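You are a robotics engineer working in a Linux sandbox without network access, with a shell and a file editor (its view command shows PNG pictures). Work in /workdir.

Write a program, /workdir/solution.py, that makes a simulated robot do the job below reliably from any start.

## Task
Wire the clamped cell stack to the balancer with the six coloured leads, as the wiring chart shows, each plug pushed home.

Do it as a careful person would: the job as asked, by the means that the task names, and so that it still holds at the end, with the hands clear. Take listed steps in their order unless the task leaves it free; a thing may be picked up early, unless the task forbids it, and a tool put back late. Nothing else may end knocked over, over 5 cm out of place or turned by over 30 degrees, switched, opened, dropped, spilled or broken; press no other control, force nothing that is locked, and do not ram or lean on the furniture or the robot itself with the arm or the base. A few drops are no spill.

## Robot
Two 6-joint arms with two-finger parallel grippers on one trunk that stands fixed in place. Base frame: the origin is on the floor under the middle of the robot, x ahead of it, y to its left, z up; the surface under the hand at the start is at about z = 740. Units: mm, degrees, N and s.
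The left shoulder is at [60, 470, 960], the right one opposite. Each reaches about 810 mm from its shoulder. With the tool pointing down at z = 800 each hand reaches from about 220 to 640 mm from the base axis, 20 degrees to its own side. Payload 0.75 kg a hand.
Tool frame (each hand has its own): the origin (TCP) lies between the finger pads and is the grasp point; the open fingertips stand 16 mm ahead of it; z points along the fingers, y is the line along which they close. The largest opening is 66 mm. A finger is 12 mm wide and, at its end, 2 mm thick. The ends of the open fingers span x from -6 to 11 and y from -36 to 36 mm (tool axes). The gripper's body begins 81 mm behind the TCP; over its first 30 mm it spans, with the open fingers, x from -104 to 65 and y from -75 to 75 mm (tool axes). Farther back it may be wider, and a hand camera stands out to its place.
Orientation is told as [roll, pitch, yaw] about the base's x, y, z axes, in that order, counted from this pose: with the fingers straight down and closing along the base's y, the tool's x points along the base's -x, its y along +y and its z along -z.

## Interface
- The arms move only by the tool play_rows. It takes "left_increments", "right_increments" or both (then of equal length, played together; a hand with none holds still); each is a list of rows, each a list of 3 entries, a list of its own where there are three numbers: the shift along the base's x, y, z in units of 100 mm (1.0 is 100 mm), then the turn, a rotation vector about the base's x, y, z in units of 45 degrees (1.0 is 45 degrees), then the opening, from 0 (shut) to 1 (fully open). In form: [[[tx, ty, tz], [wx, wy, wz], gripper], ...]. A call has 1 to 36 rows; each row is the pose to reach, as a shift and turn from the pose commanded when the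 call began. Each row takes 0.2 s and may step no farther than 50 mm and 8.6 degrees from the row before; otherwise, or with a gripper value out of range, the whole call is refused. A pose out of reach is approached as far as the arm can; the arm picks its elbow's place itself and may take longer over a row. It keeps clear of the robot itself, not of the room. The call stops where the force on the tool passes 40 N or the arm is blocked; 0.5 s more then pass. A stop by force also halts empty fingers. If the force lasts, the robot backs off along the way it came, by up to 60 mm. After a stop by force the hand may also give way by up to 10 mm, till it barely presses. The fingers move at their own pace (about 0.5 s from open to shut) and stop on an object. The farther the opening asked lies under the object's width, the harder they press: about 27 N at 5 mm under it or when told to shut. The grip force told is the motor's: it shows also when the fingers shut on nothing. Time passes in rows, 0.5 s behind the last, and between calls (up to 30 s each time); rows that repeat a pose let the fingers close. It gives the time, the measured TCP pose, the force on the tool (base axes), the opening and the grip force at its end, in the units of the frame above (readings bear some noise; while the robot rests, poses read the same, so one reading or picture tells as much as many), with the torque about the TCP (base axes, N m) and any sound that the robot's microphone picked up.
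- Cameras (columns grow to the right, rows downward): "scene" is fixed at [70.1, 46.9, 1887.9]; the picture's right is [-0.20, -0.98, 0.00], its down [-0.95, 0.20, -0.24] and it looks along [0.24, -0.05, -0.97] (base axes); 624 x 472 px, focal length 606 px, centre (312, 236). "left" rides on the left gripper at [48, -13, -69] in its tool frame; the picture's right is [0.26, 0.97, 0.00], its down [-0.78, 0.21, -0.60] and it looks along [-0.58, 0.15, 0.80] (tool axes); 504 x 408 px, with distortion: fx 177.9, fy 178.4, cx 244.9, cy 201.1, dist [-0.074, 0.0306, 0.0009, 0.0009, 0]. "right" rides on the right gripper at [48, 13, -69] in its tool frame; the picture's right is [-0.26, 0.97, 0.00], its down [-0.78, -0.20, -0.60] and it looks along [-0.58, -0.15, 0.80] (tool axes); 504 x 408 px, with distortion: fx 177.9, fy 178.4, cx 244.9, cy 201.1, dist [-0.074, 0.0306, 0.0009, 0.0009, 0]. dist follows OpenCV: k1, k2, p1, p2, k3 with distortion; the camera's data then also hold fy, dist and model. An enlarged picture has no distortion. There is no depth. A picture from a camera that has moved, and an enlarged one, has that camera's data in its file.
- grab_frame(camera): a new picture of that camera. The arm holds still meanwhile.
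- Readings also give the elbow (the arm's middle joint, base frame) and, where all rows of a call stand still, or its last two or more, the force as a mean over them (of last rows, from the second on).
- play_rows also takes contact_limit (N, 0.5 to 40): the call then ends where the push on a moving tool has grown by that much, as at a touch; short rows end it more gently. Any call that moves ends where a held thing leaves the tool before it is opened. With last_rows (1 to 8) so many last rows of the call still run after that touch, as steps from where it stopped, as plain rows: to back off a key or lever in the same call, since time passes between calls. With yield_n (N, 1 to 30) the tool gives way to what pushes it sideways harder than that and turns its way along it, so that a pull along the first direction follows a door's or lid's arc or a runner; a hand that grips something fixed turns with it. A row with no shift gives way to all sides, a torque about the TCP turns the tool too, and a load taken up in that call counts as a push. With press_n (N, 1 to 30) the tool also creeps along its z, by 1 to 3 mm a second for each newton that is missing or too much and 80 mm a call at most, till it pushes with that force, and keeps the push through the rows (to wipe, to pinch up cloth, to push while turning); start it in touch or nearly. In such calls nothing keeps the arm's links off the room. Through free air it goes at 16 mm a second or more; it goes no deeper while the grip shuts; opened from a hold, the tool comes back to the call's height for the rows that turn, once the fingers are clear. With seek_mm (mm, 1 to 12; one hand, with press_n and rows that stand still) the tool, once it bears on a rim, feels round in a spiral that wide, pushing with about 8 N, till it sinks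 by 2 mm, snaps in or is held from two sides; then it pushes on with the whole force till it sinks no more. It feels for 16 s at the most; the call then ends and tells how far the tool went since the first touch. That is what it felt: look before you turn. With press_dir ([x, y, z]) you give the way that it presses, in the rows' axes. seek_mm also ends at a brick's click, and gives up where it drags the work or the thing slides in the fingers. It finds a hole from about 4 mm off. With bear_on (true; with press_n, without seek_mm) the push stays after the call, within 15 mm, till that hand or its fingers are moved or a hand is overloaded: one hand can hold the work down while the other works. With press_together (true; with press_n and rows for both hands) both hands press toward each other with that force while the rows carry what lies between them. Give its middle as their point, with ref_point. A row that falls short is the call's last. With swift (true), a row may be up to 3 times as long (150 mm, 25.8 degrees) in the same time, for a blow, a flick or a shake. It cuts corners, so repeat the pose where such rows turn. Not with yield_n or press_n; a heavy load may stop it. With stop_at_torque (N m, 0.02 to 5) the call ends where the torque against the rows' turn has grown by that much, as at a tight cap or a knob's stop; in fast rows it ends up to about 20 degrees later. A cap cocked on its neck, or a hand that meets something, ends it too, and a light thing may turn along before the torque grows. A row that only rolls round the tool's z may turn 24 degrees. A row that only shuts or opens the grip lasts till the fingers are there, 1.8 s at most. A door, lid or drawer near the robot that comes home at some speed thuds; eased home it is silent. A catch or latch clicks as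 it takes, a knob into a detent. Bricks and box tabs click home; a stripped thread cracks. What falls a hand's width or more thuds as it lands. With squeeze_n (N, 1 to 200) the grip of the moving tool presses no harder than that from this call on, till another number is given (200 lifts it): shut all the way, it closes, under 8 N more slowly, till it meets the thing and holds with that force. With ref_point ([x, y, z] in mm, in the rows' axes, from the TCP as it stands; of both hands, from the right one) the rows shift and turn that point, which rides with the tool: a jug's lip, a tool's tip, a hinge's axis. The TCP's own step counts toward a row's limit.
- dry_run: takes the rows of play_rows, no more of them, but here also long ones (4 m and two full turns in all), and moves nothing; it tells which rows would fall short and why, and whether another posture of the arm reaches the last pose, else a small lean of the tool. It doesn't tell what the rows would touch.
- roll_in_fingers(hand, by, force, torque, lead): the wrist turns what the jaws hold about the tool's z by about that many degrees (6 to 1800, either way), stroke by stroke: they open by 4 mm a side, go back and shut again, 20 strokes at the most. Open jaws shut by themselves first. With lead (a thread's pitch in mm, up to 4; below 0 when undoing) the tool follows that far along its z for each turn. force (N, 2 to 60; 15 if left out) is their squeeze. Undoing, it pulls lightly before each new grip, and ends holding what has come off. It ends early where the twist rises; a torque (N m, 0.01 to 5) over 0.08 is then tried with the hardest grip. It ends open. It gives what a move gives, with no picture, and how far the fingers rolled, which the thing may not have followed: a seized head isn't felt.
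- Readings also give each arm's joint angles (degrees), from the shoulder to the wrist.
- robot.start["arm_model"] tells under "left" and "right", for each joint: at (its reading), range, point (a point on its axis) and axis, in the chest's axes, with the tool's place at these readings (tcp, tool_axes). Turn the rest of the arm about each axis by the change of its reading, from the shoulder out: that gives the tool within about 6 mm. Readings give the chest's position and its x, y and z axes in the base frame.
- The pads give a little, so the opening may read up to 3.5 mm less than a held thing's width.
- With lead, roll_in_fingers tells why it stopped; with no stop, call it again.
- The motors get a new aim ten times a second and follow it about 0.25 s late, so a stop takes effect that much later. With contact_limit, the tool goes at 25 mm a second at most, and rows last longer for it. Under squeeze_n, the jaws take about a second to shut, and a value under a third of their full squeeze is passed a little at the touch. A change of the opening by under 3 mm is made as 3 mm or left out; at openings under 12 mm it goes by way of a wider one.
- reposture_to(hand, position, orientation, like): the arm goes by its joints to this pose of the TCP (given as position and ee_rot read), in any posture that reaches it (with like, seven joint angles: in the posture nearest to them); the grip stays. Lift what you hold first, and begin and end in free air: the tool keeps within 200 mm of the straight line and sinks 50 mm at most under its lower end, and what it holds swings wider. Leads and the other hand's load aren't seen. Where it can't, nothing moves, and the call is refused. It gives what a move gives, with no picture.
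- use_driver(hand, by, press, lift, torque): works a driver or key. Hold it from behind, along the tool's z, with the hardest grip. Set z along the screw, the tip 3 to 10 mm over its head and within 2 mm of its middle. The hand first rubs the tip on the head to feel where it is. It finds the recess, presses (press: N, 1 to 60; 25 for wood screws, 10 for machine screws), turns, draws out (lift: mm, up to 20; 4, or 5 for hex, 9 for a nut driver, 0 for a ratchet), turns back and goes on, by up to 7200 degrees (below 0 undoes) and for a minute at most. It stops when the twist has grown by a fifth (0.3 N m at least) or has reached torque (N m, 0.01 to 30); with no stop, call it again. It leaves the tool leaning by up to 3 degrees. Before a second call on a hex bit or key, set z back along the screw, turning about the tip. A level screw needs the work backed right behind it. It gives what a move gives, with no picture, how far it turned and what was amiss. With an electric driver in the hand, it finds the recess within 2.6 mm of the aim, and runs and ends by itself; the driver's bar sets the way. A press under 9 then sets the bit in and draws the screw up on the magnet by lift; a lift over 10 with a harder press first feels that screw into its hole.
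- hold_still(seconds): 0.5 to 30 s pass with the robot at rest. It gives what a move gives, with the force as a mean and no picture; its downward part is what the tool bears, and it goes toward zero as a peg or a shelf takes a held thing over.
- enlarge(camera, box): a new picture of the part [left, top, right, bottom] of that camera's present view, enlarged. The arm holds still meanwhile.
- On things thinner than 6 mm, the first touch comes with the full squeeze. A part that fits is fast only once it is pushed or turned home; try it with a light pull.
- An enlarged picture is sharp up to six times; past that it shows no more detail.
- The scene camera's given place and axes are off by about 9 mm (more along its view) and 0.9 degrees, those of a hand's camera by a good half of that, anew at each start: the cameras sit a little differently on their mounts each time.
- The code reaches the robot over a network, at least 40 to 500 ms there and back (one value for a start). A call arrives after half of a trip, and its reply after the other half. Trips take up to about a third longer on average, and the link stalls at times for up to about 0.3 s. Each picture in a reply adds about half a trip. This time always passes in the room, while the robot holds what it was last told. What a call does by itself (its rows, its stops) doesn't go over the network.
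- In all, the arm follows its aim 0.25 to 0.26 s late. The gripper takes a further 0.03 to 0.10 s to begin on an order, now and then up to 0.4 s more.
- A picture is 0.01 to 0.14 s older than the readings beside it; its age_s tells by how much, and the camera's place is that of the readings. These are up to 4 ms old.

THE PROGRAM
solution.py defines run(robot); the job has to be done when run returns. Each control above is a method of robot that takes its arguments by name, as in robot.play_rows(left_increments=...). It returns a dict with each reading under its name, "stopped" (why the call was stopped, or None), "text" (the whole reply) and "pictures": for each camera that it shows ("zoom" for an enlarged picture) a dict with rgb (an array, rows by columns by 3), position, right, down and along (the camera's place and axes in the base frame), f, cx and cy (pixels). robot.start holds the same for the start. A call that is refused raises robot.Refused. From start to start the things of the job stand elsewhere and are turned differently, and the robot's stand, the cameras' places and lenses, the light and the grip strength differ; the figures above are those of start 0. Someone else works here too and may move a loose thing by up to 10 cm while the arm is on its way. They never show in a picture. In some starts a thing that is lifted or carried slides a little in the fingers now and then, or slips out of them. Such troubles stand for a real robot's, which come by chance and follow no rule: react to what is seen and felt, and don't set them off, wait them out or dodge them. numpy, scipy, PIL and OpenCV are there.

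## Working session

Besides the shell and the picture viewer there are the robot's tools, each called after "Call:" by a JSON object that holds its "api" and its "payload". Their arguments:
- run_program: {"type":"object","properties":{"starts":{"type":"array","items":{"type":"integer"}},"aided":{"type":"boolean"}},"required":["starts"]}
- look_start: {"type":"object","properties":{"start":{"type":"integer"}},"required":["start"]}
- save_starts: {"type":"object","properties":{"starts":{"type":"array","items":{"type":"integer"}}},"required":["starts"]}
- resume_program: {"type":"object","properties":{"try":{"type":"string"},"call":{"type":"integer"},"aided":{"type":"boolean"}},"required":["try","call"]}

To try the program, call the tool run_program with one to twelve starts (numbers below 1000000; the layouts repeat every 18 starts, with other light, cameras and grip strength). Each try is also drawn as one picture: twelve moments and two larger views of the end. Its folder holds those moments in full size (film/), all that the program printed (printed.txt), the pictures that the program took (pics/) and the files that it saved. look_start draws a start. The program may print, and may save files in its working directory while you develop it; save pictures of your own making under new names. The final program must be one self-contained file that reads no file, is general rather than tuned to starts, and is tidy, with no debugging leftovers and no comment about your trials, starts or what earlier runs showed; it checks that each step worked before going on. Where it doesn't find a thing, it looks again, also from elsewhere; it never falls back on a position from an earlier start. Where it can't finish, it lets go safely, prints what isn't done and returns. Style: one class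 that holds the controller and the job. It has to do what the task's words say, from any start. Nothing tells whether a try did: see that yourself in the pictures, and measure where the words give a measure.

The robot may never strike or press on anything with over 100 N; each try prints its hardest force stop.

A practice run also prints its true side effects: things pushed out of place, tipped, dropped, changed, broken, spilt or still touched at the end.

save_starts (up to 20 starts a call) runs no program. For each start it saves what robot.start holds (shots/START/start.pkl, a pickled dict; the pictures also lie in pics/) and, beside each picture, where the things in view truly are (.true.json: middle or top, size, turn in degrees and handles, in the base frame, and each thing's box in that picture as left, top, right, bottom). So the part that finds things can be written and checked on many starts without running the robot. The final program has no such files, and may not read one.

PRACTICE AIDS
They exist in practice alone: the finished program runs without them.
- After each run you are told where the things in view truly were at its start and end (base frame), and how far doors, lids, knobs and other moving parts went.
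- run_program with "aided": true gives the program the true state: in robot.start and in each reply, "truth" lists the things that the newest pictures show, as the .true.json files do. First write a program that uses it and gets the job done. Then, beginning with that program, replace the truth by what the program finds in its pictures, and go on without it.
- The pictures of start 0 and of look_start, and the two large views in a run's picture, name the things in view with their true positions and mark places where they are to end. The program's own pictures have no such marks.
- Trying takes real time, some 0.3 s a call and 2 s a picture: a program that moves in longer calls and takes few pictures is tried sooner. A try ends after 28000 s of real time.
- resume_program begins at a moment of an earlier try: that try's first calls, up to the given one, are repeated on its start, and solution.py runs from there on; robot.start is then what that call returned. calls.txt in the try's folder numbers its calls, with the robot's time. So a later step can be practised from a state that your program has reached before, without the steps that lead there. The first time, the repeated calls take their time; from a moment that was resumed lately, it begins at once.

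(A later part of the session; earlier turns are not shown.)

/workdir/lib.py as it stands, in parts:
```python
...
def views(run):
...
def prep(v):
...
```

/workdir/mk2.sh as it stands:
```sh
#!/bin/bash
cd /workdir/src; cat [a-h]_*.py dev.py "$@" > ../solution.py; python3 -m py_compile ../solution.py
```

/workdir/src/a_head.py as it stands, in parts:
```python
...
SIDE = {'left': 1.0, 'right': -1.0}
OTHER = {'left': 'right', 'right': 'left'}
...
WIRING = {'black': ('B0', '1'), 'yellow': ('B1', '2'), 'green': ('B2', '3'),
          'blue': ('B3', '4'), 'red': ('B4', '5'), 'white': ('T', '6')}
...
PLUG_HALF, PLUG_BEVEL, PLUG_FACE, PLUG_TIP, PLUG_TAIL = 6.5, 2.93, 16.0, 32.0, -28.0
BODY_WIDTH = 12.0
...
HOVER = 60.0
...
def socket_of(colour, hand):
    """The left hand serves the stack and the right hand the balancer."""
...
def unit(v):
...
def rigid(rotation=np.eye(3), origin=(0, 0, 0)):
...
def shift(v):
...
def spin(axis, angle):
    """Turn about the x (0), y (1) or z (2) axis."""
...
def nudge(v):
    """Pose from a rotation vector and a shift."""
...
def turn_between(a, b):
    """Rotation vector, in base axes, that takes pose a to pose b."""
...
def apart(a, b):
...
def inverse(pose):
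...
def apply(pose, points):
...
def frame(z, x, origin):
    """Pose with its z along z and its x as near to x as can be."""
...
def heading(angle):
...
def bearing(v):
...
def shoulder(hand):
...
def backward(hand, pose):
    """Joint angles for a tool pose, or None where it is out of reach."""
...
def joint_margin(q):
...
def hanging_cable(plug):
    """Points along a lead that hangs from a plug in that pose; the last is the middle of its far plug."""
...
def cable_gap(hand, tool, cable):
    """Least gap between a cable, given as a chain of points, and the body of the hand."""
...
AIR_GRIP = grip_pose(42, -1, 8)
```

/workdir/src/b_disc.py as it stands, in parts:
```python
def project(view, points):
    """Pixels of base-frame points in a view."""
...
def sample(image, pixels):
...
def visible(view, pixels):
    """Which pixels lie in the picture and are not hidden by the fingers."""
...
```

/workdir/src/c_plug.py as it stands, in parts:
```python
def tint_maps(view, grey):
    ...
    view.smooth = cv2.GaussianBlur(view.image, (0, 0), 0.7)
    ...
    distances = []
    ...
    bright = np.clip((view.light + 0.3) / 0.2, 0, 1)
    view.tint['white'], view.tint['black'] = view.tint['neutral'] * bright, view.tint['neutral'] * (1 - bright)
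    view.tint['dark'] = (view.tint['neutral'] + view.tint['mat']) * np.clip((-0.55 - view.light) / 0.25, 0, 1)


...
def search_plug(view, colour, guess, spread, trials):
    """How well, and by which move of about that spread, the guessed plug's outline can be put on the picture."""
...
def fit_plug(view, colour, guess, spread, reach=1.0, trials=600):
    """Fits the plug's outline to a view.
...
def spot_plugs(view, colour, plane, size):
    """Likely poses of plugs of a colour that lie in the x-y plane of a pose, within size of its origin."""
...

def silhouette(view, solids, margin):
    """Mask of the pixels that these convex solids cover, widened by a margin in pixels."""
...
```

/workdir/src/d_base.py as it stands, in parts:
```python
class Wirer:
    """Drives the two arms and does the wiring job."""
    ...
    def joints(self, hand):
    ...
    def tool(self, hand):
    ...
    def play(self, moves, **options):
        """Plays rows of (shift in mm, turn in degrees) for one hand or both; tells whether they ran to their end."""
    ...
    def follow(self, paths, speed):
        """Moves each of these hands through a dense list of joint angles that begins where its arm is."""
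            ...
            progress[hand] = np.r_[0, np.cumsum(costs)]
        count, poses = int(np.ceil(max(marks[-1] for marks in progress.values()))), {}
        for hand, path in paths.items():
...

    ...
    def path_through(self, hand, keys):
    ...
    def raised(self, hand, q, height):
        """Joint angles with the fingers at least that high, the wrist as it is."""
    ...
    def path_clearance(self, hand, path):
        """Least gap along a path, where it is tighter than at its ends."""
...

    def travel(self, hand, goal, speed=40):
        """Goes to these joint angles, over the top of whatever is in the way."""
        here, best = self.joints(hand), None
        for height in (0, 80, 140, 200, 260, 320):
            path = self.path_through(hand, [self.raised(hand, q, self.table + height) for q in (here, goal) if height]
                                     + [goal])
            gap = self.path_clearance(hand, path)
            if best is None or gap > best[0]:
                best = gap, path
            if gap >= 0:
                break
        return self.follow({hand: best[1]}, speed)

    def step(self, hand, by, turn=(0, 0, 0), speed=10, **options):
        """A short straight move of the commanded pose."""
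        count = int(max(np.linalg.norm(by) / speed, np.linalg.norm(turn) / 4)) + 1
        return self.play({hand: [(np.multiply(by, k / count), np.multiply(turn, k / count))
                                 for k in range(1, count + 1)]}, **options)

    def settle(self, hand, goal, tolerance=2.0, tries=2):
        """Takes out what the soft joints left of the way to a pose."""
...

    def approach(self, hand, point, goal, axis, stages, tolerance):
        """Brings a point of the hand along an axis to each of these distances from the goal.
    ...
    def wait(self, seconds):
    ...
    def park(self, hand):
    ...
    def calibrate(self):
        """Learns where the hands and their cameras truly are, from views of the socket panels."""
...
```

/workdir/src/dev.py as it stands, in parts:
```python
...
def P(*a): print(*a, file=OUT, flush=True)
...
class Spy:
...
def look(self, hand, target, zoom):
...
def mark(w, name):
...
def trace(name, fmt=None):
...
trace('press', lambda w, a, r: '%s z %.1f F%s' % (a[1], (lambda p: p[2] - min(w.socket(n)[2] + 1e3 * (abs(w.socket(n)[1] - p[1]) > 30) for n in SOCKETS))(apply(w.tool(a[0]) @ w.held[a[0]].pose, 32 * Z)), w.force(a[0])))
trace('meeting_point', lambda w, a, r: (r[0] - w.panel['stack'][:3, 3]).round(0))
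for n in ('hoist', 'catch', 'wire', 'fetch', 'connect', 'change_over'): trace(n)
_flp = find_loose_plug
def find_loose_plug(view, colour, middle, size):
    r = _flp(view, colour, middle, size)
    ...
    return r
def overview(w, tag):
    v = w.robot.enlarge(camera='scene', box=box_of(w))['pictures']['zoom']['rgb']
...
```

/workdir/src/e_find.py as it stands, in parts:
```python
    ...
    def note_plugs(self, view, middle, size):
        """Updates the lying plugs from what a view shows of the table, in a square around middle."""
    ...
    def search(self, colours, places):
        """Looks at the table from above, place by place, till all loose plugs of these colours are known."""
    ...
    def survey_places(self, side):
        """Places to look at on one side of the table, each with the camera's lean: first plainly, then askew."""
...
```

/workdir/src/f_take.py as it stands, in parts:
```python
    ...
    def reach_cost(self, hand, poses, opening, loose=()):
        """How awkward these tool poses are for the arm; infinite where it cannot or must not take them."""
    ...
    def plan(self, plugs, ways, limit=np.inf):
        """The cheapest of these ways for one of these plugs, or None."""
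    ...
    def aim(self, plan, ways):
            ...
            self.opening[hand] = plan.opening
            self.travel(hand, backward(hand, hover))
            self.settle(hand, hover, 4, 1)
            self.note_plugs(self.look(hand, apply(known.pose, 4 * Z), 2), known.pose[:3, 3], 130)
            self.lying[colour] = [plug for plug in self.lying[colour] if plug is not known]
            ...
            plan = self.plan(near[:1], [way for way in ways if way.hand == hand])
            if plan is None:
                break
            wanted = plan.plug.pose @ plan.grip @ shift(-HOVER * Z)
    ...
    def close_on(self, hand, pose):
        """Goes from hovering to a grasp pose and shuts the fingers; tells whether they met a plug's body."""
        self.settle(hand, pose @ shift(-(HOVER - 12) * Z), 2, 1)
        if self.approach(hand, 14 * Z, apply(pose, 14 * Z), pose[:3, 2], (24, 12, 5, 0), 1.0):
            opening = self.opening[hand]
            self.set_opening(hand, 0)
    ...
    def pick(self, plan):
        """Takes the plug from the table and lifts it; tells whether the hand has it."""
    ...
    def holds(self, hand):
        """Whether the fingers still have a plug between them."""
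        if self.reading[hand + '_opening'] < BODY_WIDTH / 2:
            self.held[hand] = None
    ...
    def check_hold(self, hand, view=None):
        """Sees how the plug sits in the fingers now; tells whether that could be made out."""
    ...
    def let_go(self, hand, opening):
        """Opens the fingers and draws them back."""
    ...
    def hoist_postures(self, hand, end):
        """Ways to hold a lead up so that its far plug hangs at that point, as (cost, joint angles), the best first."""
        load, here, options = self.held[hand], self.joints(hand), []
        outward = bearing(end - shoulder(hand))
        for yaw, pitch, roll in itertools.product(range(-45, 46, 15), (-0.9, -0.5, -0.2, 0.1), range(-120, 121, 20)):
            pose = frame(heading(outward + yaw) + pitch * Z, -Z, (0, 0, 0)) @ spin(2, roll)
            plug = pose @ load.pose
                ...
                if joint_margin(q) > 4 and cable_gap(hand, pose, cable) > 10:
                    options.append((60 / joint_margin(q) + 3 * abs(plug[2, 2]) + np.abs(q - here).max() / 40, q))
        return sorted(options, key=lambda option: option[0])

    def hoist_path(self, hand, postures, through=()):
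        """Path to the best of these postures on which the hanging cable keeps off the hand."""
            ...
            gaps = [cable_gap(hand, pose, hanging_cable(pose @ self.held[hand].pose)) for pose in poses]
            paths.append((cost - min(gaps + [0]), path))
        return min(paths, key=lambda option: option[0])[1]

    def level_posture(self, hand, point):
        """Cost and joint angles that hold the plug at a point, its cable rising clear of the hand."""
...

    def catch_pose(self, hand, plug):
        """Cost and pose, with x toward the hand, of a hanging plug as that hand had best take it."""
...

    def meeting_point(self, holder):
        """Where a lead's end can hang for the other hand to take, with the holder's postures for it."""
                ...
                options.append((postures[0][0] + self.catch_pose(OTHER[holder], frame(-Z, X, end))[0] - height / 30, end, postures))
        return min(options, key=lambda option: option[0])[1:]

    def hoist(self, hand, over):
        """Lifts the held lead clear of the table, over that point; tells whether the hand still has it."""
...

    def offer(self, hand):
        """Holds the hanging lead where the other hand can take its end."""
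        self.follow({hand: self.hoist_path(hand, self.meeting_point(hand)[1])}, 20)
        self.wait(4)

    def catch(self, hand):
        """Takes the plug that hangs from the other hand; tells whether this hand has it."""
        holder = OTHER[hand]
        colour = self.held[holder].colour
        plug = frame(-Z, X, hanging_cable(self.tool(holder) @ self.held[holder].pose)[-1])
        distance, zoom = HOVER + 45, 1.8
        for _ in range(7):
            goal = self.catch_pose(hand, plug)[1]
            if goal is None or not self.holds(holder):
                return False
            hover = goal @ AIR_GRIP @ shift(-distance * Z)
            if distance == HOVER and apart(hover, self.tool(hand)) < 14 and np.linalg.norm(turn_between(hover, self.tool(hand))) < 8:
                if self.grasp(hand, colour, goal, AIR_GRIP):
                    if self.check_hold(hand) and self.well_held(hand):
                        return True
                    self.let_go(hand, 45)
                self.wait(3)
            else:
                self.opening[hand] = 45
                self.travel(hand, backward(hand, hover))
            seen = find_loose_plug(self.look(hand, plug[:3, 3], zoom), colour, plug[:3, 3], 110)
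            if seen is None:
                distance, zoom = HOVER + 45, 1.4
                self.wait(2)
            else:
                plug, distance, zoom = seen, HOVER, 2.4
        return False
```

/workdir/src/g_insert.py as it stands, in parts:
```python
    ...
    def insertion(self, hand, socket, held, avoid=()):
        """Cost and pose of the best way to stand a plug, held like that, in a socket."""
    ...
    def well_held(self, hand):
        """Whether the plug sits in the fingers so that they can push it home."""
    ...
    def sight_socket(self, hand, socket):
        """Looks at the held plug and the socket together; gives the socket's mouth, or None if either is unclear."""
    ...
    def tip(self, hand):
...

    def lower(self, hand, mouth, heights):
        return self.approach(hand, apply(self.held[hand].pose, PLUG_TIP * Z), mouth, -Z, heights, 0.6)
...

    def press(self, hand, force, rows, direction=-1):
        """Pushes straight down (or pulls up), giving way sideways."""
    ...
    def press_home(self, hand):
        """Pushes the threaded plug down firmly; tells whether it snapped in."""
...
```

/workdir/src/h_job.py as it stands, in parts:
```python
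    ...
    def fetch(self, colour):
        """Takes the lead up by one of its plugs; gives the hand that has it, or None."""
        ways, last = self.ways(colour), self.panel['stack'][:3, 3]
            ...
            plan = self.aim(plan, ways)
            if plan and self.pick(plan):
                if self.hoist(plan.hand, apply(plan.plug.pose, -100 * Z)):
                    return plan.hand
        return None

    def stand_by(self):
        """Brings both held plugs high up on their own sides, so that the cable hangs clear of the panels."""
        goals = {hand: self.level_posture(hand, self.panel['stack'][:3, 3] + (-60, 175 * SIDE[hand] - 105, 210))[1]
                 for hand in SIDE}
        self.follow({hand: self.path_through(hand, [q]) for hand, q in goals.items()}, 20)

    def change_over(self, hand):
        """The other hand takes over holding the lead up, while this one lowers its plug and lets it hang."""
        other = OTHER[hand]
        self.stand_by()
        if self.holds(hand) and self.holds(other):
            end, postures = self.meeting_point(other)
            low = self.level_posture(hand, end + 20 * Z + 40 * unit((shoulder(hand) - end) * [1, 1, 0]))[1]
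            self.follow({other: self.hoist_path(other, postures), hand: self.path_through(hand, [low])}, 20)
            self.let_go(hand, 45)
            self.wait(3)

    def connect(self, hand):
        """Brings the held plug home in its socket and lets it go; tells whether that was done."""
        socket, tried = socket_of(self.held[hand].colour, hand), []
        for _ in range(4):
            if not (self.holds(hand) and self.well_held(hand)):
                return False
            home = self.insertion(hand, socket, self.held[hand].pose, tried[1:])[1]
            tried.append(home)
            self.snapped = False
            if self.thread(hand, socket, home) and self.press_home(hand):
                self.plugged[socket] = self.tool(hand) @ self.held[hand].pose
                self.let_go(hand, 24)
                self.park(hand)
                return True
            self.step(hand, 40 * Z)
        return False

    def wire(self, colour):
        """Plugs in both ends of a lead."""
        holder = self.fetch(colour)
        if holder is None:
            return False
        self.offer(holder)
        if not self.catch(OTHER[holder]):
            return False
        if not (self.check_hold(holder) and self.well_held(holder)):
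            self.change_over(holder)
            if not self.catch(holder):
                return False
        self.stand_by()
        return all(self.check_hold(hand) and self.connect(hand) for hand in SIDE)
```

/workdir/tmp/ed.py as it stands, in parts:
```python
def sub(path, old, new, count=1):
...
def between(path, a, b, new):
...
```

View /workdir/tmp/a.png

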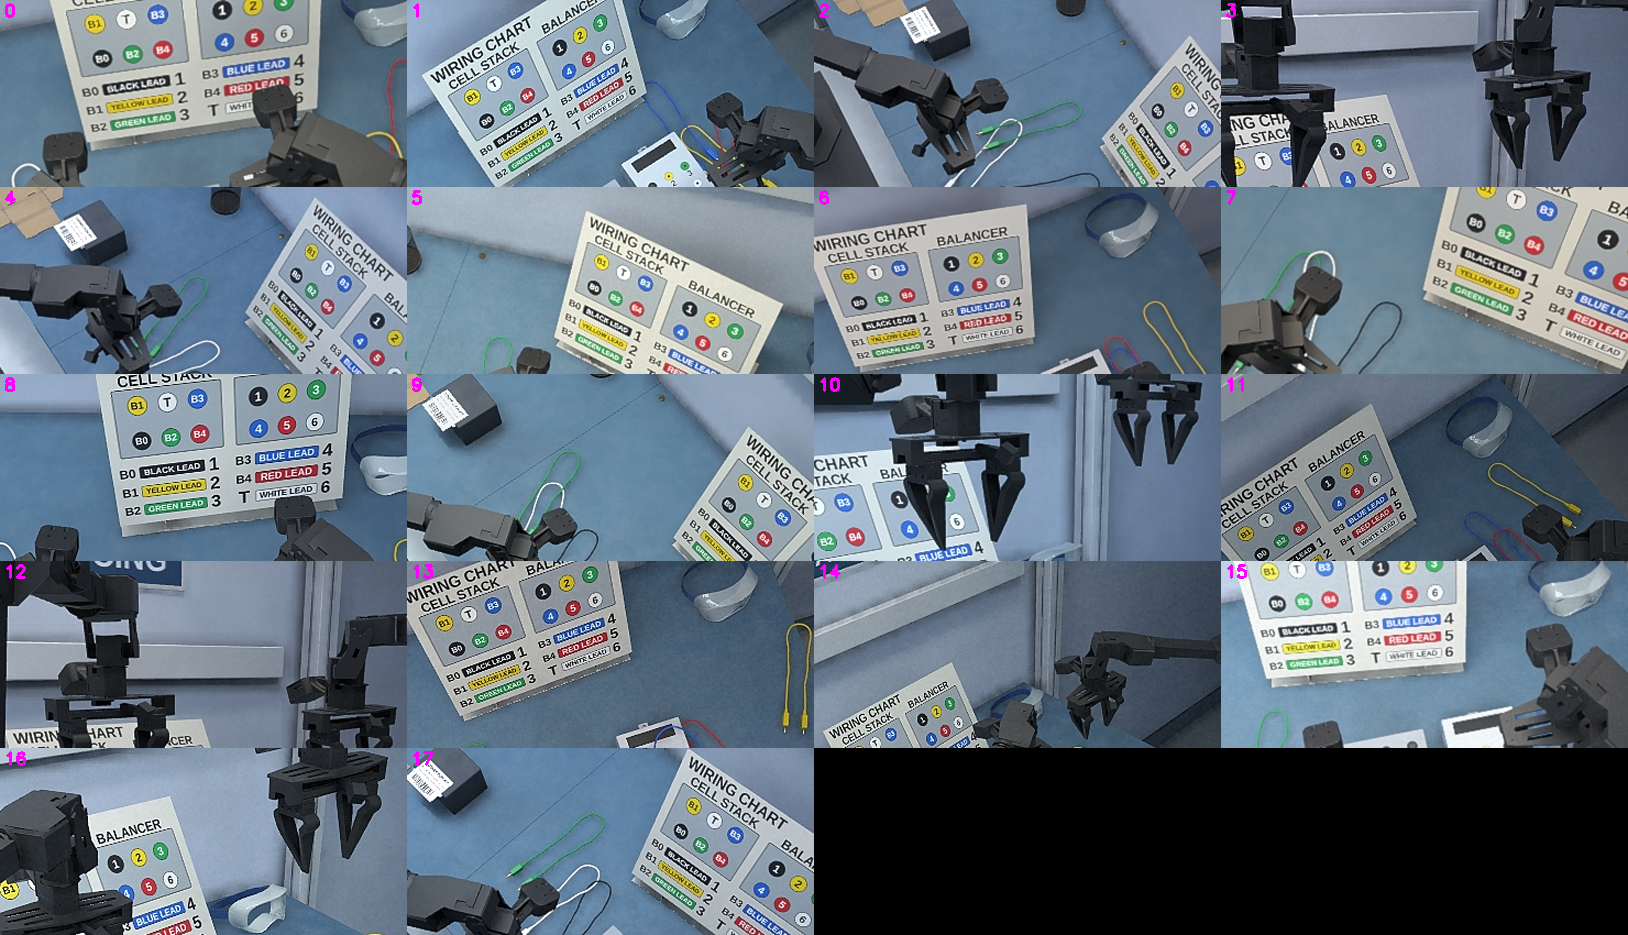

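```bash
cd /workdir && cp -r src src_bak1 && python3 - <<'E'
exec(open('tmp/ed.py').read())
# ---- vision
sub('c_plug.py', """    view.tint['white'], view.tint['black'] = view.tint['neutral'] * bright, view.tint['neutral'] * (1 - bright)
""", """    view.tint['white'] = view.tint['neutral'] * bright
    view.tint['black'] = view.tint['neutral'] * (1 - bright) + view.tint['mat'] * np.clip((-1 - view.light) / 0.3, 0, 1)
""")
between('c_plug.py', 'def find_loose_plug', 'def silhouette', '''def drop_background(view, background):
    """Takes out of a view's tints all that an earlier view from the same place showed as well."""
    pixels = np.dstack(np.indices(view.light.shape)[::-1])
    rays = np.dstack([(pixels - view.centre) / view.focal, np.ones(view.light.shape)])
    before, near = sample(background.smooth, project(background, apply(view.camera, 400 * rays))), np.ones((3, 3), np.uint8)
    change = np.maximum(view.smooth - cv2.dilate(before, near), cv2.erode(before, near) - view.smooth).max(2)
    new = cv2.dilate(cv2.morphologyEx(np.uint8(change > 9), cv2.MORPH_OPEN, near), near, iterations=3)
    view.tint = {name: tint * new for name, tint in view.tint.items()}


def find_hanging_plug(view, colour, guess, size):
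    """Pose of the plug that a view shows hanging within size of the guess, however it is tilted; or None."""
    eye, spread, guesses = view.camera[:3, 3], np.array([4, 12, 15, 9, 1.5, 2.5]), [guess]
    for flat in spot_plugs(view, colour, frame(eye - guess[:3, 3], Z, guess[:3, 3]), size):
        guesses += [rigid(flat[:3, :3], eye + scale * (flat[:3, 3] - eye)) @ spin(1, pitch)
                    for pitch, scale in itertools.product((0, -25, 25, -50, 50), (0.87, 1, 1.15))]
    rough = [(*search_plug(view, colour, pose, spread, 300), pose) for pose in guesses if pose[2, 2] < 0]
    fits = [fit_plug(view, colour, pose @ nudge(move), 2 * spread, 0.3)
            for _, move, pose in sorted(rough, key=lambda item: -item[0])[:6]]
    fits = [fit for fit in fits if fit.body > 0.6 and fit.pin > 0.5 and fit.match > 0.4 and fit.pose[2, 2] < -0.2]
    return max(fits, key=lambda fit: fit.match * (2 * fit.body + fit.pin)).pose if fits else None


''')
# ---- motion
between('d_base.py', '    def travel(', '    def step(', '''    def travel(self, hand, goal, speed=40):
        """Goes to these joint angles, over the top of whatever is in the way; tells whether the hand got there."""
        for heights in ((0, 80, 140, 200, 260, 320), (260, 320)) if goal is not None else ():
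            here, best = self.joints(hand), None
            for height in heights:
                path = self.path_through(hand, [self.raised(hand, q, self.table + height) for q in (here, goal) if height] + [goal])
                gap = self.path_clearance(hand, path)
                if best is None or gap > best[0]:
                    best = gap, path
                if gap >= 0:
                    break
            if self.follow({hand: best[1]}, speed):
                return True
            self.step(hand, 30 * Z)
        return False

''')
between('d_base.py', '    def settle(', '    def approach(', '''    def settle(self, hand, goal, tolerance):
        """Takes out what the soft joints left of the way to a pose; tells whether the hand is near it."""
        pose = self.tool(hand)
        miss, turn = goal[:3, 3] - pose[:3, 3], turn_between(pose, goal)
        if np.linalg.norm(miss) > 60 or np.linalg.norm(turn) > 30:
            return False
        return (np.linalg.norm(miss) < tolerance and np.linalg.norm(turn) < tolerance / 2) or self.step(hand, miss, turn)

    def go(self, hand, pose, tolerance=4, speed=40):
        """Travels to a tool pose and settles there; tells whether the hand got there."""
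        return self.travel(hand, backward(hand, pose), speed) and self.settle(hand, pose, tolerance)

''')
sub('f_take.py', """            self.travel(hand, backward(hand, hover))
            self.settle(hand, hover, 4, 1)
""", """            if not self.go(hand, hover):
                break
""")
sub('f_take.py', """        self.settle(hand, pose @ shift(-(HOVER - 12) * Z), 2, 1)
        if self.approach(hand, 14 * Z, apply(pose, 14 * Z), pose[:3, 2], (24, 12, 5, 0), 1.0):
""", """        if (self.settle(hand, pose @ shift(-(HOVER - 12) * Z), 2)
                and self.approach(hand, 14 * Z, apply(pose, 14 * Z), pose[:3, 2], (24, 12, 5, 0), 1.0)):
""")
sub('f_take.py', '''        """Whether the fingers still have a plug between them."""
        if self.reading[hand + '_opening'] < BODY_WIDTH / 2:''', '''        """Whether the fingers still have some part of the lead between them."""
        if self.reading[hand + '_opening'] < 1:''')
sub('f_take.py', '''        outward = bearing(end - shoulder(hand))
''', '''        outward, upright = bearing(end - shoulder(hand)), (self.tool(hand) @ load.pose)[2, 2] < -0.8
''')
sub('f_take.py', '''                    options.append((60 / joint_margin(q) + 3 * abs(plug[2, 2]) + np.abs(q - here).max() / 40, q))
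''', '''                    wrong_way = 20 * upright * max(0.6 - plug[1, 2] * SIDE[hand], 0)
                    options.append((60 / joint_margin(q) + 3 * abs(plug[2, 2]) + np.abs(q - here).max() / 40 + wrong_way, q))
''')
sub('f_take.py', '''        """Ways to hold a lead up so that its far plug hangs at that point, as (cost, joint angles), the best first."""
''', '''        """Ways to hold a lead up so that its far plug hangs at that point, as (cost, joint angles), the best first.

        An upright plug is tipped with its tail toward the other arm, where its cable already is.
        """
''')
between('f_take.py', '    def catch_pose(', '    def meeting_point(', '''    def catch_pose(self, hand, plug, avoid=()):
        """Cost and pose, with x toward the hand, of a hanging plug as that hand had best take it."""
        options, tail = [(np.inf, None)], apply(plug, PLUG_TAIL * Z)
        for yaw in range(-75, 76, 15):
            pose = frame(plug[:3, 2], heading(bearing(shoulder(hand) - plug[:3, 3]) + yaw), plug[:3, 3])
            grasp = pose @ AIR_GRIP
            cost = self.reach_cost(hand, [grasp @ shift(-d * Z) for d in (-5, HOVER + 20)], 45)
            if cost < np.inf:
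                cost += max(2 - cable_gap(hand, grasp, [tail, tail + 400 * Z]), 0) / 2 + abs(yaw) / 40
                cost += 6 * abs((pose[:3, 0] @ plug[:3, 0]) * (pose[:3, 0] @ plug[:3, 1]))
                cost += sum(60 * max(other[:3, 0] @ pose[:3, 0] - 0.6, 0) for other in avoid)
                options.append((cost + np.linalg.norm(turn_between(self.tool(hand), grasp)) / 15, pose))
        return min(options, key=lambda option: option[0])

''')
between('f_take.py', '    def offer(', None, '''    def offer(self, hand):
        """Holds the hanging lead where the other hand can take its end."""
        self.park(OTHER[hand])
        self.follow({hand: self.hoist_path(hand, self.meeting_point(hand)[1])}, 20)

    def spot_hanging(self, hand, sides):
        """Looks for the hanging plug from a new side, with the lead first lifted for a picture of the background."""
        holder = OTHER[hand]
        load, low = self.held[holder], self.joints(holder)
        guess = frame(-Z, X, hanging_cable(self.tool(holder) @ load.pose)[-1])
        side = self.catch_pose(hand, guess, sides)[1]
        if side is None:
            return None
        sides.append(side)
        self.follow({holder: self.path_through(holder, [self.raised(holder, low, self.tool(holder)[2, 3] + 80)])}, 20)
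        self.opening[hand] = 45
        self.travel(hand, backward(hand, side @ AIR_GRIP @ shift(-(HOVER + 60) * Z)))
        self.wait(1)
        background = self.look(hand, guess[:3, 3], 1.8)
        self.follow({holder: self.path_through(holder, [low])}, 10)
        self.wait(2)
        view = self.look(hand, guess[:3, 3], 1.8)
        drop_background(view, background)
        return find_hanging_plug(view, load.colour, guess, 110)

    def take_hanging(self, hand, plug):
        """Closes in on a hanging plug that was seen in that pose and takes it; tells whether the hand has it well."""
        colour = self.held[OTHER[hand]].colour
        for _ in range(6):
            goal = None if plug is None else self.catch_pose(hand, plug)[1]
            if goal is None or not self.holds(OTHER[hand]):
                break
            hover = goal @ AIR_GRIP @ shift(-HOVER * Z)
            if apart(hover, self.tool(hand)) > 14 or np.linalg.norm(turn_between(hover, self.tool(hand))) > 8:
                self.go(hand, hover, 8)
            elif self.grasp(hand, colour, goal, AIR_GRIP):
                if (self.check_hold(hand) and self.well_held(hand)) or not self.holds(OTHER[hand]):
                    return True
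                self.let_go(hand, 45)
                self.wait(3)
            plug = find_hanging_plug(self.look(hand, plug[:3, 3], 2.4), colour, plug, 50)
        return False

    def catch(self, hand):
        """Takes the plug that hangs from the other hand; tells whether this hand has it."""
        sides = []
        return any(self.holds(OTHER[hand]) and self.take_hanging(hand, self.spot_hanging(hand, sides)) for _ in range(4))

    def lay_down(self, hand):
        """Lays the held lead on the table, on the hand's own side, and lets it go."""
        self.park(OTHER[hand])
        load, options = self.held[hand], []
        others = [plug.pose for plugs in self.lying.values() for plug in plugs]
        for x, y, azimuth, roll in itertools.product((-60, 0), (290, 360, 430), range(120, 241, 20), range(0, 360, 90)):
            place = self.panel['stack'][:3, 3] * [1, 1, 0] + (x, y * SIDE[hand] - 100, self.table + PLUG_HALF + 8)
            pose = frame(heading(azimuth), Z, place) @ spin(2, roll) @ inverse(load.pose)
            cost = self.reach_cost(hand, (pose, shift(HOVER * Z) @ pose), 28, others) + abs(azimuth - 180) / 20
            options.append((cost + sum(max(90 - apart(pose, other), 0) / 10 for other in others), pose))
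        pose = min(options, key=lambda option: option[0])[1]
        self.hoist(hand, pose[:3, 3] + 100 * X)
        if self.go(hand, shift(HOVER * Z) @ pose, speed=20):
            self.step(hand, -HOVER * Z, contact_limit=10)
        self.let_go(hand, 28)
        self.park(hand)

''')
# ---- inserting
between('g_insert.py', '    def lower(', '    def press(', '''    def lower(self, hand, mouth, heights, tolerance):
        return self.approach(hand, apply(self.held[hand].pose, PLUG_TIP * Z), mouth, -Z, heights, tolerance)

    def thread(self, hand, socket, home):
        """Sets the held plug's pin into the socket's mouth; tells whether it went in.

        A push makes the soft arm slide away from its shoulder, so the pin lands a little short and circles there.
        """
        load = self.held[hand]
        mouth = self.go(hand, shift(60 * Z) @ home @ inverse(load.pose), 4, 30) and self.sight_socket(hand, socket)
        if mouth is False or mouth is None:
            return False
        short = unit((shoulder(hand) - mouth) * [1, 1, 0])
        self.settle(hand, frame(-Z, home[:3, 0], mouth + (PLUG_TIP + 32) * Z) @ inverse(load.pose), 1)
        self.lower(hand, mouth + short, (22, 15, 10, 7), 1.5)
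        closer = self.sight_socket(hand, socket)
        if not (self.holds(hand) and self.well_held(hand)):
            return False
        mouth = mouth if closer is None else closer
        self.lower(hand, mouth + 1.3 * short, (4, 2.5), 0.6)
        self.step(hand, -4 * Z, speed=2.5)
        circle = [(1.5 * short + 3 * heading(angle), np.zeros(3)) for angle in range(0, 721, 45)]
        self.play({hand: circle + [(1.5 * short, np.zeros(3))]}, press_n=5, press_dir=[0, 0, -1])
        self.press(hand, 12, 6)
        return self.holds(hand) and mouth[2] - self.tip(hand)[2] > 4.5

''')
sub('g_insert.py', """        mouth = self.go(hand, shift(60 * Z) @ home @ inverse(load.pose), 4, 30) and self.sight_socket(hand, socket)
        if mouth is False or mouth is None:
""", """        mouth = self.sight_socket(hand, socket) if self.go(hand, shift(60 * Z) @ home @ inverse(load.pose), 4, 30) else None
        if mouth is None:
""")
between('h_job.py', '    def connect(', None, '''    def connect(self, hand):
        """Brings the held plug home in its socket and lets it go; tells whether that was done."""
        socket, tried = socket_of(self.held[hand].colour, hand), []
        for _ in range(5):
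            if not (self.holds(hand) and self.well_held(hand)):
                return False
            load = self.held[hand]
            home = self.insertion(hand, socket, load.pose, tried[1:])[1]
            tried.append(home)
            self.snapped = False
            if (self.thread(hand, socket, home) or self.snapped) and self.press_home(hand):
                self.plugged[socket] = SimpleNamespace(pose=self.tool(hand) @ load.pose, grip=inverse(load.pose))
                self.let_go(hand, 24)
                self.park(hand)
                return True
            self.draw_out(hand, socket)
        return False

    def draw_out(self, hand, socket):
        """Pulls the held plug up till it is clear of the socket; tells whether it is."""
        for force in (12, 22, 30, 30):
            if self.holds(hand) and self.tip(hand)[2] < self.socket(socket)[2] + 10:
                self.press(hand, force, 8, 1)
        return self.holds(hand) and self.tip(hand)[2] > self.socket(socket)[2] + 10

    def unplug(self, hand, colour):
        """Takes a lead's plug out of its socket again, so that the lead can be hung up anew."""
        socket = socket_of(colour, hand)
        plug = self.plugged[socket]
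        if not self.holds(OTHER[hand]):
            self.park(OTHER[hand])
        self.opening[hand] = 26
        if self.go(hand, plug.pose @ plug.grip @ shift(-HOVER * Z)) and self.grasp(hand, colour, plug.pose, plug.grip):
            if self.draw_out(hand, socket):
                del self.plugged[socket]
                self.step(hand, 60 * Z)
            else:
                self.let_go(hand, 24)

    def ready(self, hand):
        return self.holds(hand) and self.check_hold(hand) and self.well_held(hand)

    def wire(self, colour):
        """Takes the next step for a lead, again and again, till both its ends are in; tells whether they are."""
        at_stack, at_balancer = WIRING[colour]
        for _ in range(16):
            holders = [hand for hand in SIDE if self.holds(hand)]
            if at_balancer in self.plugged:
                break
            if at_stack in self.plugged:
                if not (self.ready('right') and self.connect('right')):
                    self.unplug('left', colour)
                    if self.holds('left') and self.holds('right'):
                        self.change_over('right')
            elif not holders:
                if not self.fetch(colour):
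                    break
            elif len(holders) == 1:
                self.offer(holders[0])
                if not self.catch(OTHER[holders[0]]) and self.holds(holders[0]):
                    self.lay_down(holders[0])
            else:
                unfit = [hand for hand in SIDE if not self.ready(hand)]
                if unfit:
                    self.change_over(unfit[0])
                elif self.stand_by() and self.ready('left') and not self.connect('left'):
                    self.change_over('left')
        self.empty_hands()
        return at_balancer in self.plugged

    def empty_hands(self):
        """Lays down what the hands still hold and takes them out of the way."""
        if self.holds('left') and self.holds('right'):
            self.change_over('right')
        for hand in SIDE:
            if self.holds(hand):
                self.lay_down(hand)
        for hand in SIDE:
            self.park(hand)
''')
between('h_job.py', '    def stand_by(', '    def connect(', '''    def stand_by(self):
        """Brings both held plugs high up on their own sides, so that the cable hangs clear of the panels."""
        goals = {hand: self.level_posture(hand, self.panel['stack'][:3, 3] + (-60, 175 * SIDE[hand] - 105, 210))[1]
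                 for hand in SIDE}
        self.follow({hand: self.path_through(hand, [q]) for hand, q in goals.items() if q is not None}, 20)
        return self.holds('left') and self.holds('right')

    def change_over(self, hand):
        """The other hand takes over holding the lead up, while this one lowers its plug and lets it hang."""
        other = OTHER[hand]
        if self.holds(hand) and self.holds(other) and self.stand_by():
            end, postures = self.meeting_point(other)
            low = self.level_posture(hand, end + 20 * Z + 40 * unit((shoulder(hand) - end) * [1, 1, 0]))[1]
            paths = {other: self.hoist_path(other, postures), hand: self.path_through(hand, [] if low is None else [low])}
            if self.follow(paths, 20) or self.holds(other):
                self.let_go(hand, 45)

''')
sub('h_job.py', '''        """Takes the lead up by one of its plugs; gives the hand that has it, or None."""''', '''        """Takes the lead up by one of its plugs; tells whether a hand has it."""''')
sub('h_job.py', '''            if plan is None:
                return None''', '''            if plan is None:
                return False''')
sub('h_job.py', '''            if plan and self.pick(plan):
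                if self.hoist(plan.hand, apply(plan.plug.pose, -100 * Z)):
                    return plan.hand
        return None''', '''            if plan and self.pick(plan) and self.hoist(plan.hand, apply(plan.plug.pose, -100 * Z)):
                return True
        return False''')
# ---- dev
sub('dev.py', "(r[0] - w.panel['stack'][:3, 3]).round(0))", "(r[0] - w.panel['stack'][:3, 3]).round(0))") 
between('dev.py', "trace('meeting_point'", "def overview", '''trace('meeting_point', lambda w, a, r: str((r[0] - w.panel['stack'][:3, 3]).round(0)))
for n in ('hoist', 'catch', 'wire', 'fetch', 'connect', 'change_over', 'unplug', 'lay_down', 'draw_out', 'offer', 'refind'): trace(n)
_flp = find_hanging_plug
def find_hanging_plug(view, colour, guess, size):
    r = _flp(view, colour, guess, size)
    P('    [%d] hanging%d' % (view.n, size), None if r is None else '%s tilt %.0f' % ((r[:3, 3] - guess[:3, 3]).round(0), np.degrees(np.arccos(-r[2, 2]))))
    return r
''')
E
grep -n "settle(" src/*.py | grep -v "^src/x"; grep -n "look_from_above\|def park" -A3 src/d_base.py | head -40
```

```text
src/d_base.py:159:    def settle(self, hand, goal, tolerance):
src/d_base.py:169:        return self.travel(hand, backward(hand, pose), speed) and self.settle(hand, pose, tolerance)
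src/f_take.py:74:        if (self.settle(hand, pose @ shift(-(HOVER - 12) * Z), 2)
src/g_insert.py:58:        self.settle(hand, frame(-Z, home[:3, 0], mouth + (PLUG_TIP + 32) * Z) @ inverse(load.pose), 1)
199:    def park(self, hand):
200-        pose = frame(-Z, -X, (290, 440 * SIDE[hand], self.table + 290))
201-        if np.linalg.norm(self.tool(hand)[:3, 3] - pose[:3, 3]) > 40:
202-            self.travel(hand, backward(hand, pose))
--
237:    def look_from_above(self, hand, target, distance, zoom, lean=np.zeros(3)):
238-        """Brings the camera over a point, as nearly from above as the arm allows, and looks; None if it cannot."""
239-        inward = unit((shoulder(hand) - target) * [1, 1, 0])
240-        here, options = self.joints(hand), []
--
259:                view = self.look_from_above('right', guess[:3, 3], 350, 1.8, lean * X)
260-                found = view and find_panel(view, key, guess, 130)
261-                if found and len(found[1]) >= 5:
262-                    self.panel[key] = shift((*found[0][:2, 3], guess[2, 3]))
```

```bash
cd /workdir && python3 - <<'E'
exec(open('tmp/ed.py').read())
sub('d_base.py', "max(marks[-1] for marks in progress.values())))", "max((marks[-1] for marks in progress.values()), default=0)))")
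sub('f_take.py', "        return min(paths, key=lambda option: option[0])[1]\n", "        return min(paths, key=lambda option: option[0], default=(0, [self.joints(hand)]))[1]\n")
sub('f_take.py', "        return min(options, key=lambda option: option[0])[1:]\n", "        return min(options, key=lambda option: option[0], default=(0, end, []))[1:]\n")
sub('f_take.py', """            paths.append((cost - min(gaps + [0]), path))
""", """            rises = [-(pose @ self.held[hand].pose)[2, 2] for pose in [self.tool(hand)] + poses]
            paths.append((cost - min(gaps + [0]) + 50 * max(max(rises) - max(rises[0], 0.8), 0), path))
""")
E
cat > src/x3.py <<'E'
def run(robot):
    w = Wirer(Spy(robot)); w.scene = robot.start['pictures']['scene']
    w.calibrate()
    for side, cs in ((1, ('black', 'white', 'green')), (-1, ('blue', 'red', 'yellow'))):
        P('search', w.search(cs, w.survey_places(side)), w.robot.n)
    for c in ('blue', 'red', 'yellow', 'black', 'green', 'white'):
        mark(w, c)
        ok = w.wire(c)
        overview(w, c)
    mark(w, 'end')
    print(sorted(w.plugged))
E
./mk2.sh x3.py; cat > m21.py <<'E'
# regression of table detection with the stored survey/aim views against the truth
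from lib import *
tot = miss = false = 0
for run in sys.argv[1:]:
    for v in views(run):
        if not v.tag.startswith(('look_from_above<search', 'aim')) or not v.truth: continue
        w = prep(v); w.lying = {c: [] for c in WIRING}; w.plugged = {}
        size = 260 if 'search' in v.tag else 130
        w.note_plugs(v, v.target, size)
        for c in ('black',):
            T = [np.array(t['centre']) for t in v.truth if t['name'] == c + ' plug' and t['centre'][2] < w.table + 15]
            T = [p for p in T if visible(v, project(v, p + np.array([(-35, 0, 0), (25, 0, 0)]))).all() and np.abs(p - v.target)[:2].max() < size - 20]
            F = [p.pose[:3, 3] for p in w.lying[c]]
            m = sum(all(np.linalg.norm(p - f) > 12 for f in F) for p in T)
            f = sum(all(np.linalg.norm(np.array(t['centre']) - q) > 12 for t in v.truth if t['name'] == c + ' plug') for q in F)
            tot += len(T); miss += m; false += f
            if m or f: print(run, v.n, c, 'miss', m, 'false', f)
print(tot, miss, false)
E
ls runs/018_start0 runs/019_start0 | head -30; time python3 m21.py 025_start0 025_start2 025_start3 025_start6 019_start1 019_start4 019_start5 019_start25
```

```text
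runs/018_start0:
calls.txt
film
film.png
out.txt
pics
printed.txt
solution.py
state_63.pkl
state_73.pkl
views.pkl

runs/019_start0:
calls.txt
film
film.png
out.txt
pics
printed.txt
solution.py
state_63.pkl
state_71.pkl
views.pkl
21 0 0
real	0m46.793s
user	0m43.868s
sys	0m1.402s
```

Call:
{"api": "run_program", "payload": {"starts": [0,2,3,6,9,13], "aided": true}}

```text
start 0: the program ran to its end; ended at 1802 s after 1248 calls; force stops 18, the hardest at 48 N; side effects: none; picture: runs/027_start0/film.png
truly, at the start (base frame, mm): green lead middle [522.0, 424.0, 743.0]; green plug middle [378.0, 419.0, 746.0], turned -80.0 degrees; green plug middle [386.0, 376.0, 746.0], turned -80.0 degrees; white lead middle [504.0, 276.0, 745.0]; white plug middle [356.0, 283.0, 747.0], turned -84.0 degrees; white plug middle [369.0, 237.0, 746.0], turned -89.0 degrees; black lead middle [418.0, 254.0, 743.0]; black plug middle [278.0, 219.0, 746.0], turned -68.0 degrees; black plug middle [294.0, 179.0, 746.0], turned -71.0 degrees; blue lead middle [388.0, -277.0, 752.0]; blue plug middle [283.0, -229.0, 746.0], turned -79.0 degrees; blue plug middle [291.0, -273.0, 746.0], turned -80.0 degrees; red lead middle [560.0, -422.0, 743.0]; red plug middle [430.0, -359.0, 746.0], turned -107.0 degrees; red plug middle [417.0, -401.0, 746.0], turned -107.0 degrees; yellow lead middle [427.0, -349.0, 745.0]
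truly, at the end (base frame, mm): green lead middle [331.0, -99.0, 870.0]; green plug middle [407.0, -210.0, 799.0], turned -32.0 degrees; green plug middle [357.0, 35.0, 876.0], turned -76.0 degrees; white lead middle [321.0, -90.0, 865.0]; white plug middle [417.0, 35.0, 876.0], turned 92.0 degrees; white plug middle [357.0, -210.0, 799.0], turned -71.0 degrees; black lead middle [403.0, -30.0, 858.0]; black plug middle [357.0, 85.0, 876.0], turned -144.0 degrees; black plug middle [407.0, -120.0, 799.0], turned 148.0 degrees; blue lead middle [351.0, 15.0, 874.0]; blue plug middle [357.0, -120.0, 803.0], turned -125.0 degrees; blue plug middle [415.0, -15.0, 885.0], turned -137.0 degrees; red lead middle [385.0, -73.0, 821.0]; red plug middle [357.0, -165.0, 799.0], turned 74.0 degrees; red plug middle [357.0, -15.0, 876.0], turned -112.0 degrees; yellow lead middle [384.0, -32.0, 850.0]
['1', '2', '3', '4', '5', '6', 'B0', 'B1', 'B2', 'B3', 'B4', 'T']

start 2: the program ran to its end; ended at 1556 s after 1051 calls; force stops 10, the hardest at 58 N; side effects: none; picture: runs/027_start2/film.png
truly, at the start (base frame, mm): green lead middle [612.0, 274.0, 744.0]; green plug middle [474.0, 315.0, 747.0], turned -98.0 degrees; green plug middle [467.0, 271.0, 747.0], turned -98.0 degrees; white lead middle [463.0, 261.0, 743.0]; white plug middle [323.0, 223.0, 746.0], turned -66.0 degrees; white plug middle [341.0, 183.0, 746.0], turned -66.0 degrees; black lead middle [552.0, 93.0, 743.0]; black plug middle [423.0, 158.0, 746.0], turned -108.0 degrees; black plug middle [410.0, 116.0, 746.0], turned -108.0 degrees; blue lead middle [621.0, -353.0, 743.0]; blue plug middle [470.0, -335.0, 746.0], turned -87.0 degrees; blue plug middle [485.0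, -384.0, 746.0], turned -91.0 degrees; red lead middle [478.0, -387.0, 743.0]; red plug middle [333.0, -393.0, 746.0], turned -79.0 degrees; red plug middle [342.0, -436.0, 746.0], turned -79.0 degrees; yellow lead middle [602.0, -473.0, 743.0]
truly, at the end (base frame, mm): green lead middle [402.0, -135.0, 878.0]; green plug middle [457.0, -260.0, 799.0], turned 38.0 degrees; green plug middle [407.0, -15.0, 876.0], turned -8.0 degrees; white lead middle [372.0, -140.0, 931.0]; white plug middle [407.0, -260.0, 799.0], turned 175.0 degrees; white plug middle [467.0, -15.0, 876.0], turned 90.0 degrees; black lead middle [369.0, 11.0, 827.0]; black plug middle [288.0, -41.0, 754.0], turned 146.0 degrees; black plug middle [352.0, 43.0, 749.0], turned 136.0 degrees; blue lead middle [496.0, -118.0, 844.0]; blue plug middle [467.0, -65.0, 876.0], turned -123.0 degrees; blue plug middle [407.0, -170.0, 799.0], turned -62.0 degrees; red lead middle [343.0, -111.0, 850.0]; red plug middle [407.0, -65.0, 876.0], turned -73.0 degrees; red plug middle [407.0, -215.0, 799.0], turned 12.0 degrees; yellow lead middle [399.0, -79.0, 862.0]
['1', '2', '3', '4', '5', '6', 'B0', 'B1', 'B2', 'B3', 'B4', 'T']

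start 3: the program ran to its end; ended at 1583 s after 1082 calls; force stops 4, the hardest at 40 N; side effects: none; picture: runs/027_start3/film.png
truly, at the start (base frame, mm): green lead middle [455.0, 419.0, 743.0]; green plug middle [312.0, 440.0, 746.0], turned -90.0 degrees; green plug middle [312.0, 396.0, 746.0], turned -90.0 degrees; white lead middle [550.0, 364.0, 743.0]; white plug middle [415.0, 312.0, 746.0], turned -60.0 degrees; white plug middle [437.0, 273.0, 746.0], turned -60.0 degrees; black lead middle [453.0, 209.0, 743.0]; black plug middle [323.0, 204.0, 746.0], turned -97.0 degrees; black plug middle [318.0, 161.0, 746.0], turned -97.0 degrees; blue lead middle [522.0, -249.0, 743.0]; blue plug middle [379.0, -225.0, 746.0], turned -91.0 degrees; blue plug middle [378.0, -269.0, 746.0], turned -91.0 degrees; red lead middle [508.0, -346.0, 743.0]; red plug middle [368.0, -310.0, 746.0], turned -96.0 degrees; red plug middle [364.0, -354.0, 746.0], turned -96.0 degrees; yellow lead middle [449.0, -452.0, 743.0]
truly, at the end (base frame, mm): green lead middle [379.0, -51.0, 891.0]; green plug middle [457.0, -160.0, 799.0], turned -77.0 degrees; green plug middle [407.0, 85.0, 876.0], turned -83.0 degrees; white lead middle [461.0, -48.0, 873.0]; white plug middle [467.0, 85.0, 876.0], turned -180.0 degrees; white plug middle [407.0, -160.0, 799.0], turned -154.0 degrees; black lead middle [398.0, -2.0, 886.0]; black plug middle [407.0, 135.0, 876.0], turned 148.0 degrees; black plug middle [457.0, -70.0, 799.0], turned -95.0 degrees; blue lead middle [450.0, -20.0, 851.0]; blue plug middle [467.0, 35.0, 876.0], turned 167.0 degrees; blue plug middle [407.0, -70.0, 799.0], turned 121.0 degrees; red lead middle [398.0, -45.0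, 846.0]; red plug middle [407.0, 35.0, 876.0], turned 15.0 degrees; red plug middle [407.0, -115.0, 799.0], turned 35.0 degrees; yellow lead middle [510.0, 3.0, 826.0]
['1', '2', '3', '4', '5', '6', 'B0', 'B1', 'B2', 'B3', 'B4', 'T']

start 6: the program ran to its end; ended at 1949 s after 1048 calls; force stops 1, the hardest at 40 N; side effects: none; picture: runs/027_start6/film.png
truly, at the start (base frame, mm): green lead middle [497.0, 331.0, 743.0]; green plug middle [352.0, 336.0, 746.0], turned -83.0 degrees; green plug middle [357.0, 293.0, 746.0], turned -83.0 degrees; white lead middle [612.0, 215.0, 743.0]; white plug middle [469.0, 234.0, 746.0], turned -89.0 degrees; white plug middle [470.0, 190.0, 746.0], turned -89.0 degrees; black lead middle [494.0, 100.0, 743.0]; black plug middle [360.0, 122.0, 746.0], turned -106.0 degrees; black plug middle [348.0, 80.0, 746.0], turned -106.0 degrees; blue lead middle [487.0, -322.0, 744.0]; blue plug middle [366.0, -265.0, 746.0], turned -62.0 degrees; blue plug middle [386.0, -305.0, 746.0], turned -64.0 degrees; red lead middle [514.0, -357.0, 743.0]; red plug middle [369.0, -360.0, 746.0], turned -80.0 degrees; red plug middle [377.0, -404.0, 746.0], turned -80.0 degrees; yellow lead middle [555.0, -478.0, 743.0]
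truly, at the end (base frame, mm): green lead middle [453.0, -124.0, 889.0]; green plug middle [457.0, -15.0, 880.0], turned -143.0 degrees; green plug middle [507.0, -260.0, 800.0], turned -99.0 degrees; white lead middle [508.0, -130.0, 878.0]; white plug middle [517.0, -15.0, 876.0], turned -94.0 degrees; white plug middle [457.0, -260.0, 799.0], turned -166.0 degrees; black lead middle [422.0, -51.0, 839.0]; black plug middle [457.0, 35.0, 876.0], turned -10.0 degrees; black plug middle [507.0, -170.0, 799.0], turned 83.0 degrees; blue lead middle [446.0, -104.0, 823.0]; blue plug middle [517.0, -65.0, 876.0], turned -132.0 degrees; blue plug middle [457.0, -170.0, 799.0], turned 31.0 degrees; red lead middle [401.0, -117.0, 833.0]; red plug middle [457.0, -65.0, 876.0], turned -43.0 degrees; red plug middle [457.0, -215.0, 799.0], turned 14.0 degrees; yellow lead middle [565.0, -84.0, 823.0]
['1', '2', '3', '4', '5', '6', 'B0', 'B1', 'B2', 'B3', 'B4', 'T']

start 9: the program ran to its end; ended at 1326 s after 794 calls; force stops 2, the hardest at 40 N; side effects: none; picture: runs/027_start9/film.png
truly, at the start (base frame, mm): green lead middle [556.0, 398.0, 744.0]; green plug middle [417.0, 361.0, 746.0], turned -64.0 degrees; green plug middle [434.0, 321.0, 746.0], turned -67.0 degrees; white lead middle [478.0, 342.0, 743.0]; white plug middle [339.0, 290.0, 746.0], turned -61.0 degrees; white plug middle [367.0, 255.0, 746.0], turned -64.0 degrees; black lead middle [460.0, 212.0, 743.0]; black plug middle [316.0, 195.0, 746.0], turned -74.0 degrees; black plug middle [328.0, 152.0, 746.0], turned -74.0 degrees; blue lead middle [443.0, -288.0, 743.0]; blue plug middle [297.0, -275.0, 746.0], turned -82.0 degrees; blue plug middle [303.0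, -319.0, 746.0], turned -82.0 degrees; red lead middle [459.0, -402.0, 743.0]; red plug middle [320.0, -362.0, 746.0], turned -97.0 degrees; red plug middle [314.0, -406.0, 746.0], turned -97.0 degrees; yellow lead middle [619.0, -555.0, 743.0]
truly, at the end (base frame, mm): green lead middle [437.0, -76.0, 878.0]; green plug middle [407.0, 35.0, 876.0], turned -76.0 degrees; green plug middle [457.0, -210.0, 799.0], turned -62.0 degrees; white lead middle [410.0, -85.0, 860.0]; white plug middle [467.0, 35.0, 876.0], turned -179.0 degrees; white plug middle [407.0, -210.0, 799.0], turned -73.0 degrees; black lead middle [427.0, -39.0, 871.0]; black plug middle [407.0, 85.0, 876.0], turned 118.0 degrees; black plug middle [457.0, -120.0, 799.0], turned 94.0 degrees; blue lead middle [399.0, -50.0, 832.0]; blue plug middle [467.0, -15.0, 876.0], turned -25.0 degrees; blue plug middle [407.0, -120.0, 800.0], turned 26.0 degrees; red lead middle [366.0, -54.0, 828.0]; red plug middle [407.0, -15.0, 876.0], turned -86.0 degrees; red plug middle [407.0, -165.0, 799.0], turned 39.0 degrees; yellow lead middle [393.0, -31.0, 843.0]
['1', '2', '3', '4', '5', '6', 'B0', 'B1', 'B2', 'B3', 'B4', 'T']

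start 13: the program ran to its end; ended at 1895 s after 1279 calls; force stops 2, the hardest at 53 N; side effects: none; picture: runs/027_start13/film.png
truly, at the start (base frame, mm): green lead middle [600.0, 270.0, 745.0]; green plug middle [493.0, 368.0, 747.0], turned -122.0 degrees; green plug middle [469.0, 330.0, 746.0], turned -122.0 degrees; white lead middle [519.0, 290.0, 744.0]; white plug middle [375.0, 295.0, 746.0], turned -83.0 degrees; white plug middle [380.0, 252.0, 746.0], turned -83.0 degrees; black lead middle [552.0, 209.0, 743.0]; black plug middle [410.0, 192.0, 746.0], turned -76.0 degrees; black plug middle [420.0, 149.0, 746.0], turned -74.0 degrees; blue lead middle [485.0, -223.0, 777.0]; blue plug middle [365.0, -250.0, 746.0], turned -75.0 degrees; blue plug middle [377.0, -293.0, 746.0], turned -75.0 degrees; red lead middle [490.0, -307.0, 743.0]; red plug middle [354.0, -355.0, 746.0], turned -62.0 degrees; red plug middle [375.0, -394.0, 746.0], turned -62.0 degrees; yellow lead middle [636.0, -566.0, 743.0]
truly, at the end (base frame, mm): green lead middle [443.0, -70.0, 852.0]; green plug middle [507.0, -210.0, 800.0], turned -99.0 degrees; green plug middle [369.0, -75.0, 746.0], turned 167.0 degrees; white lead middle [433.0, -77.0, 886.0]; white plug middle [457.0, -210.0, 799.0], turned -173.0 degrees; white plug middle [517.0, 35.0, 876.0], turned -120.0 degrees; black lead middle [441.0, -433.0, 759.0]; black plug middle [533.0, -527.0, 747.0], turned -9.0 degrees; black plug middle [456.0, -538.0, 749.0], turned 151.0 degrees; blue lead middle [435.0, -40.0, 834.0]; blue plug middle [457.0, -120.0, 800.0], turned -179.0 degrees; blue plug middle [517.0, -15.0, 876.0], turned -164.0 degrees; red lead middle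 [373.0, -83.0, 876.0]; red plug middle [457.0, -15.0, 876.0], turned -88.0 degrees; red plug middle [457.0, -165.0, 799.0], turned 20.0 degrees; yellow lead middle [562.0, -32.0, 856.0]
['2', '3', '4', '5', '6', 'B1', 'B2', 'B3', 'B4', 'T']
```

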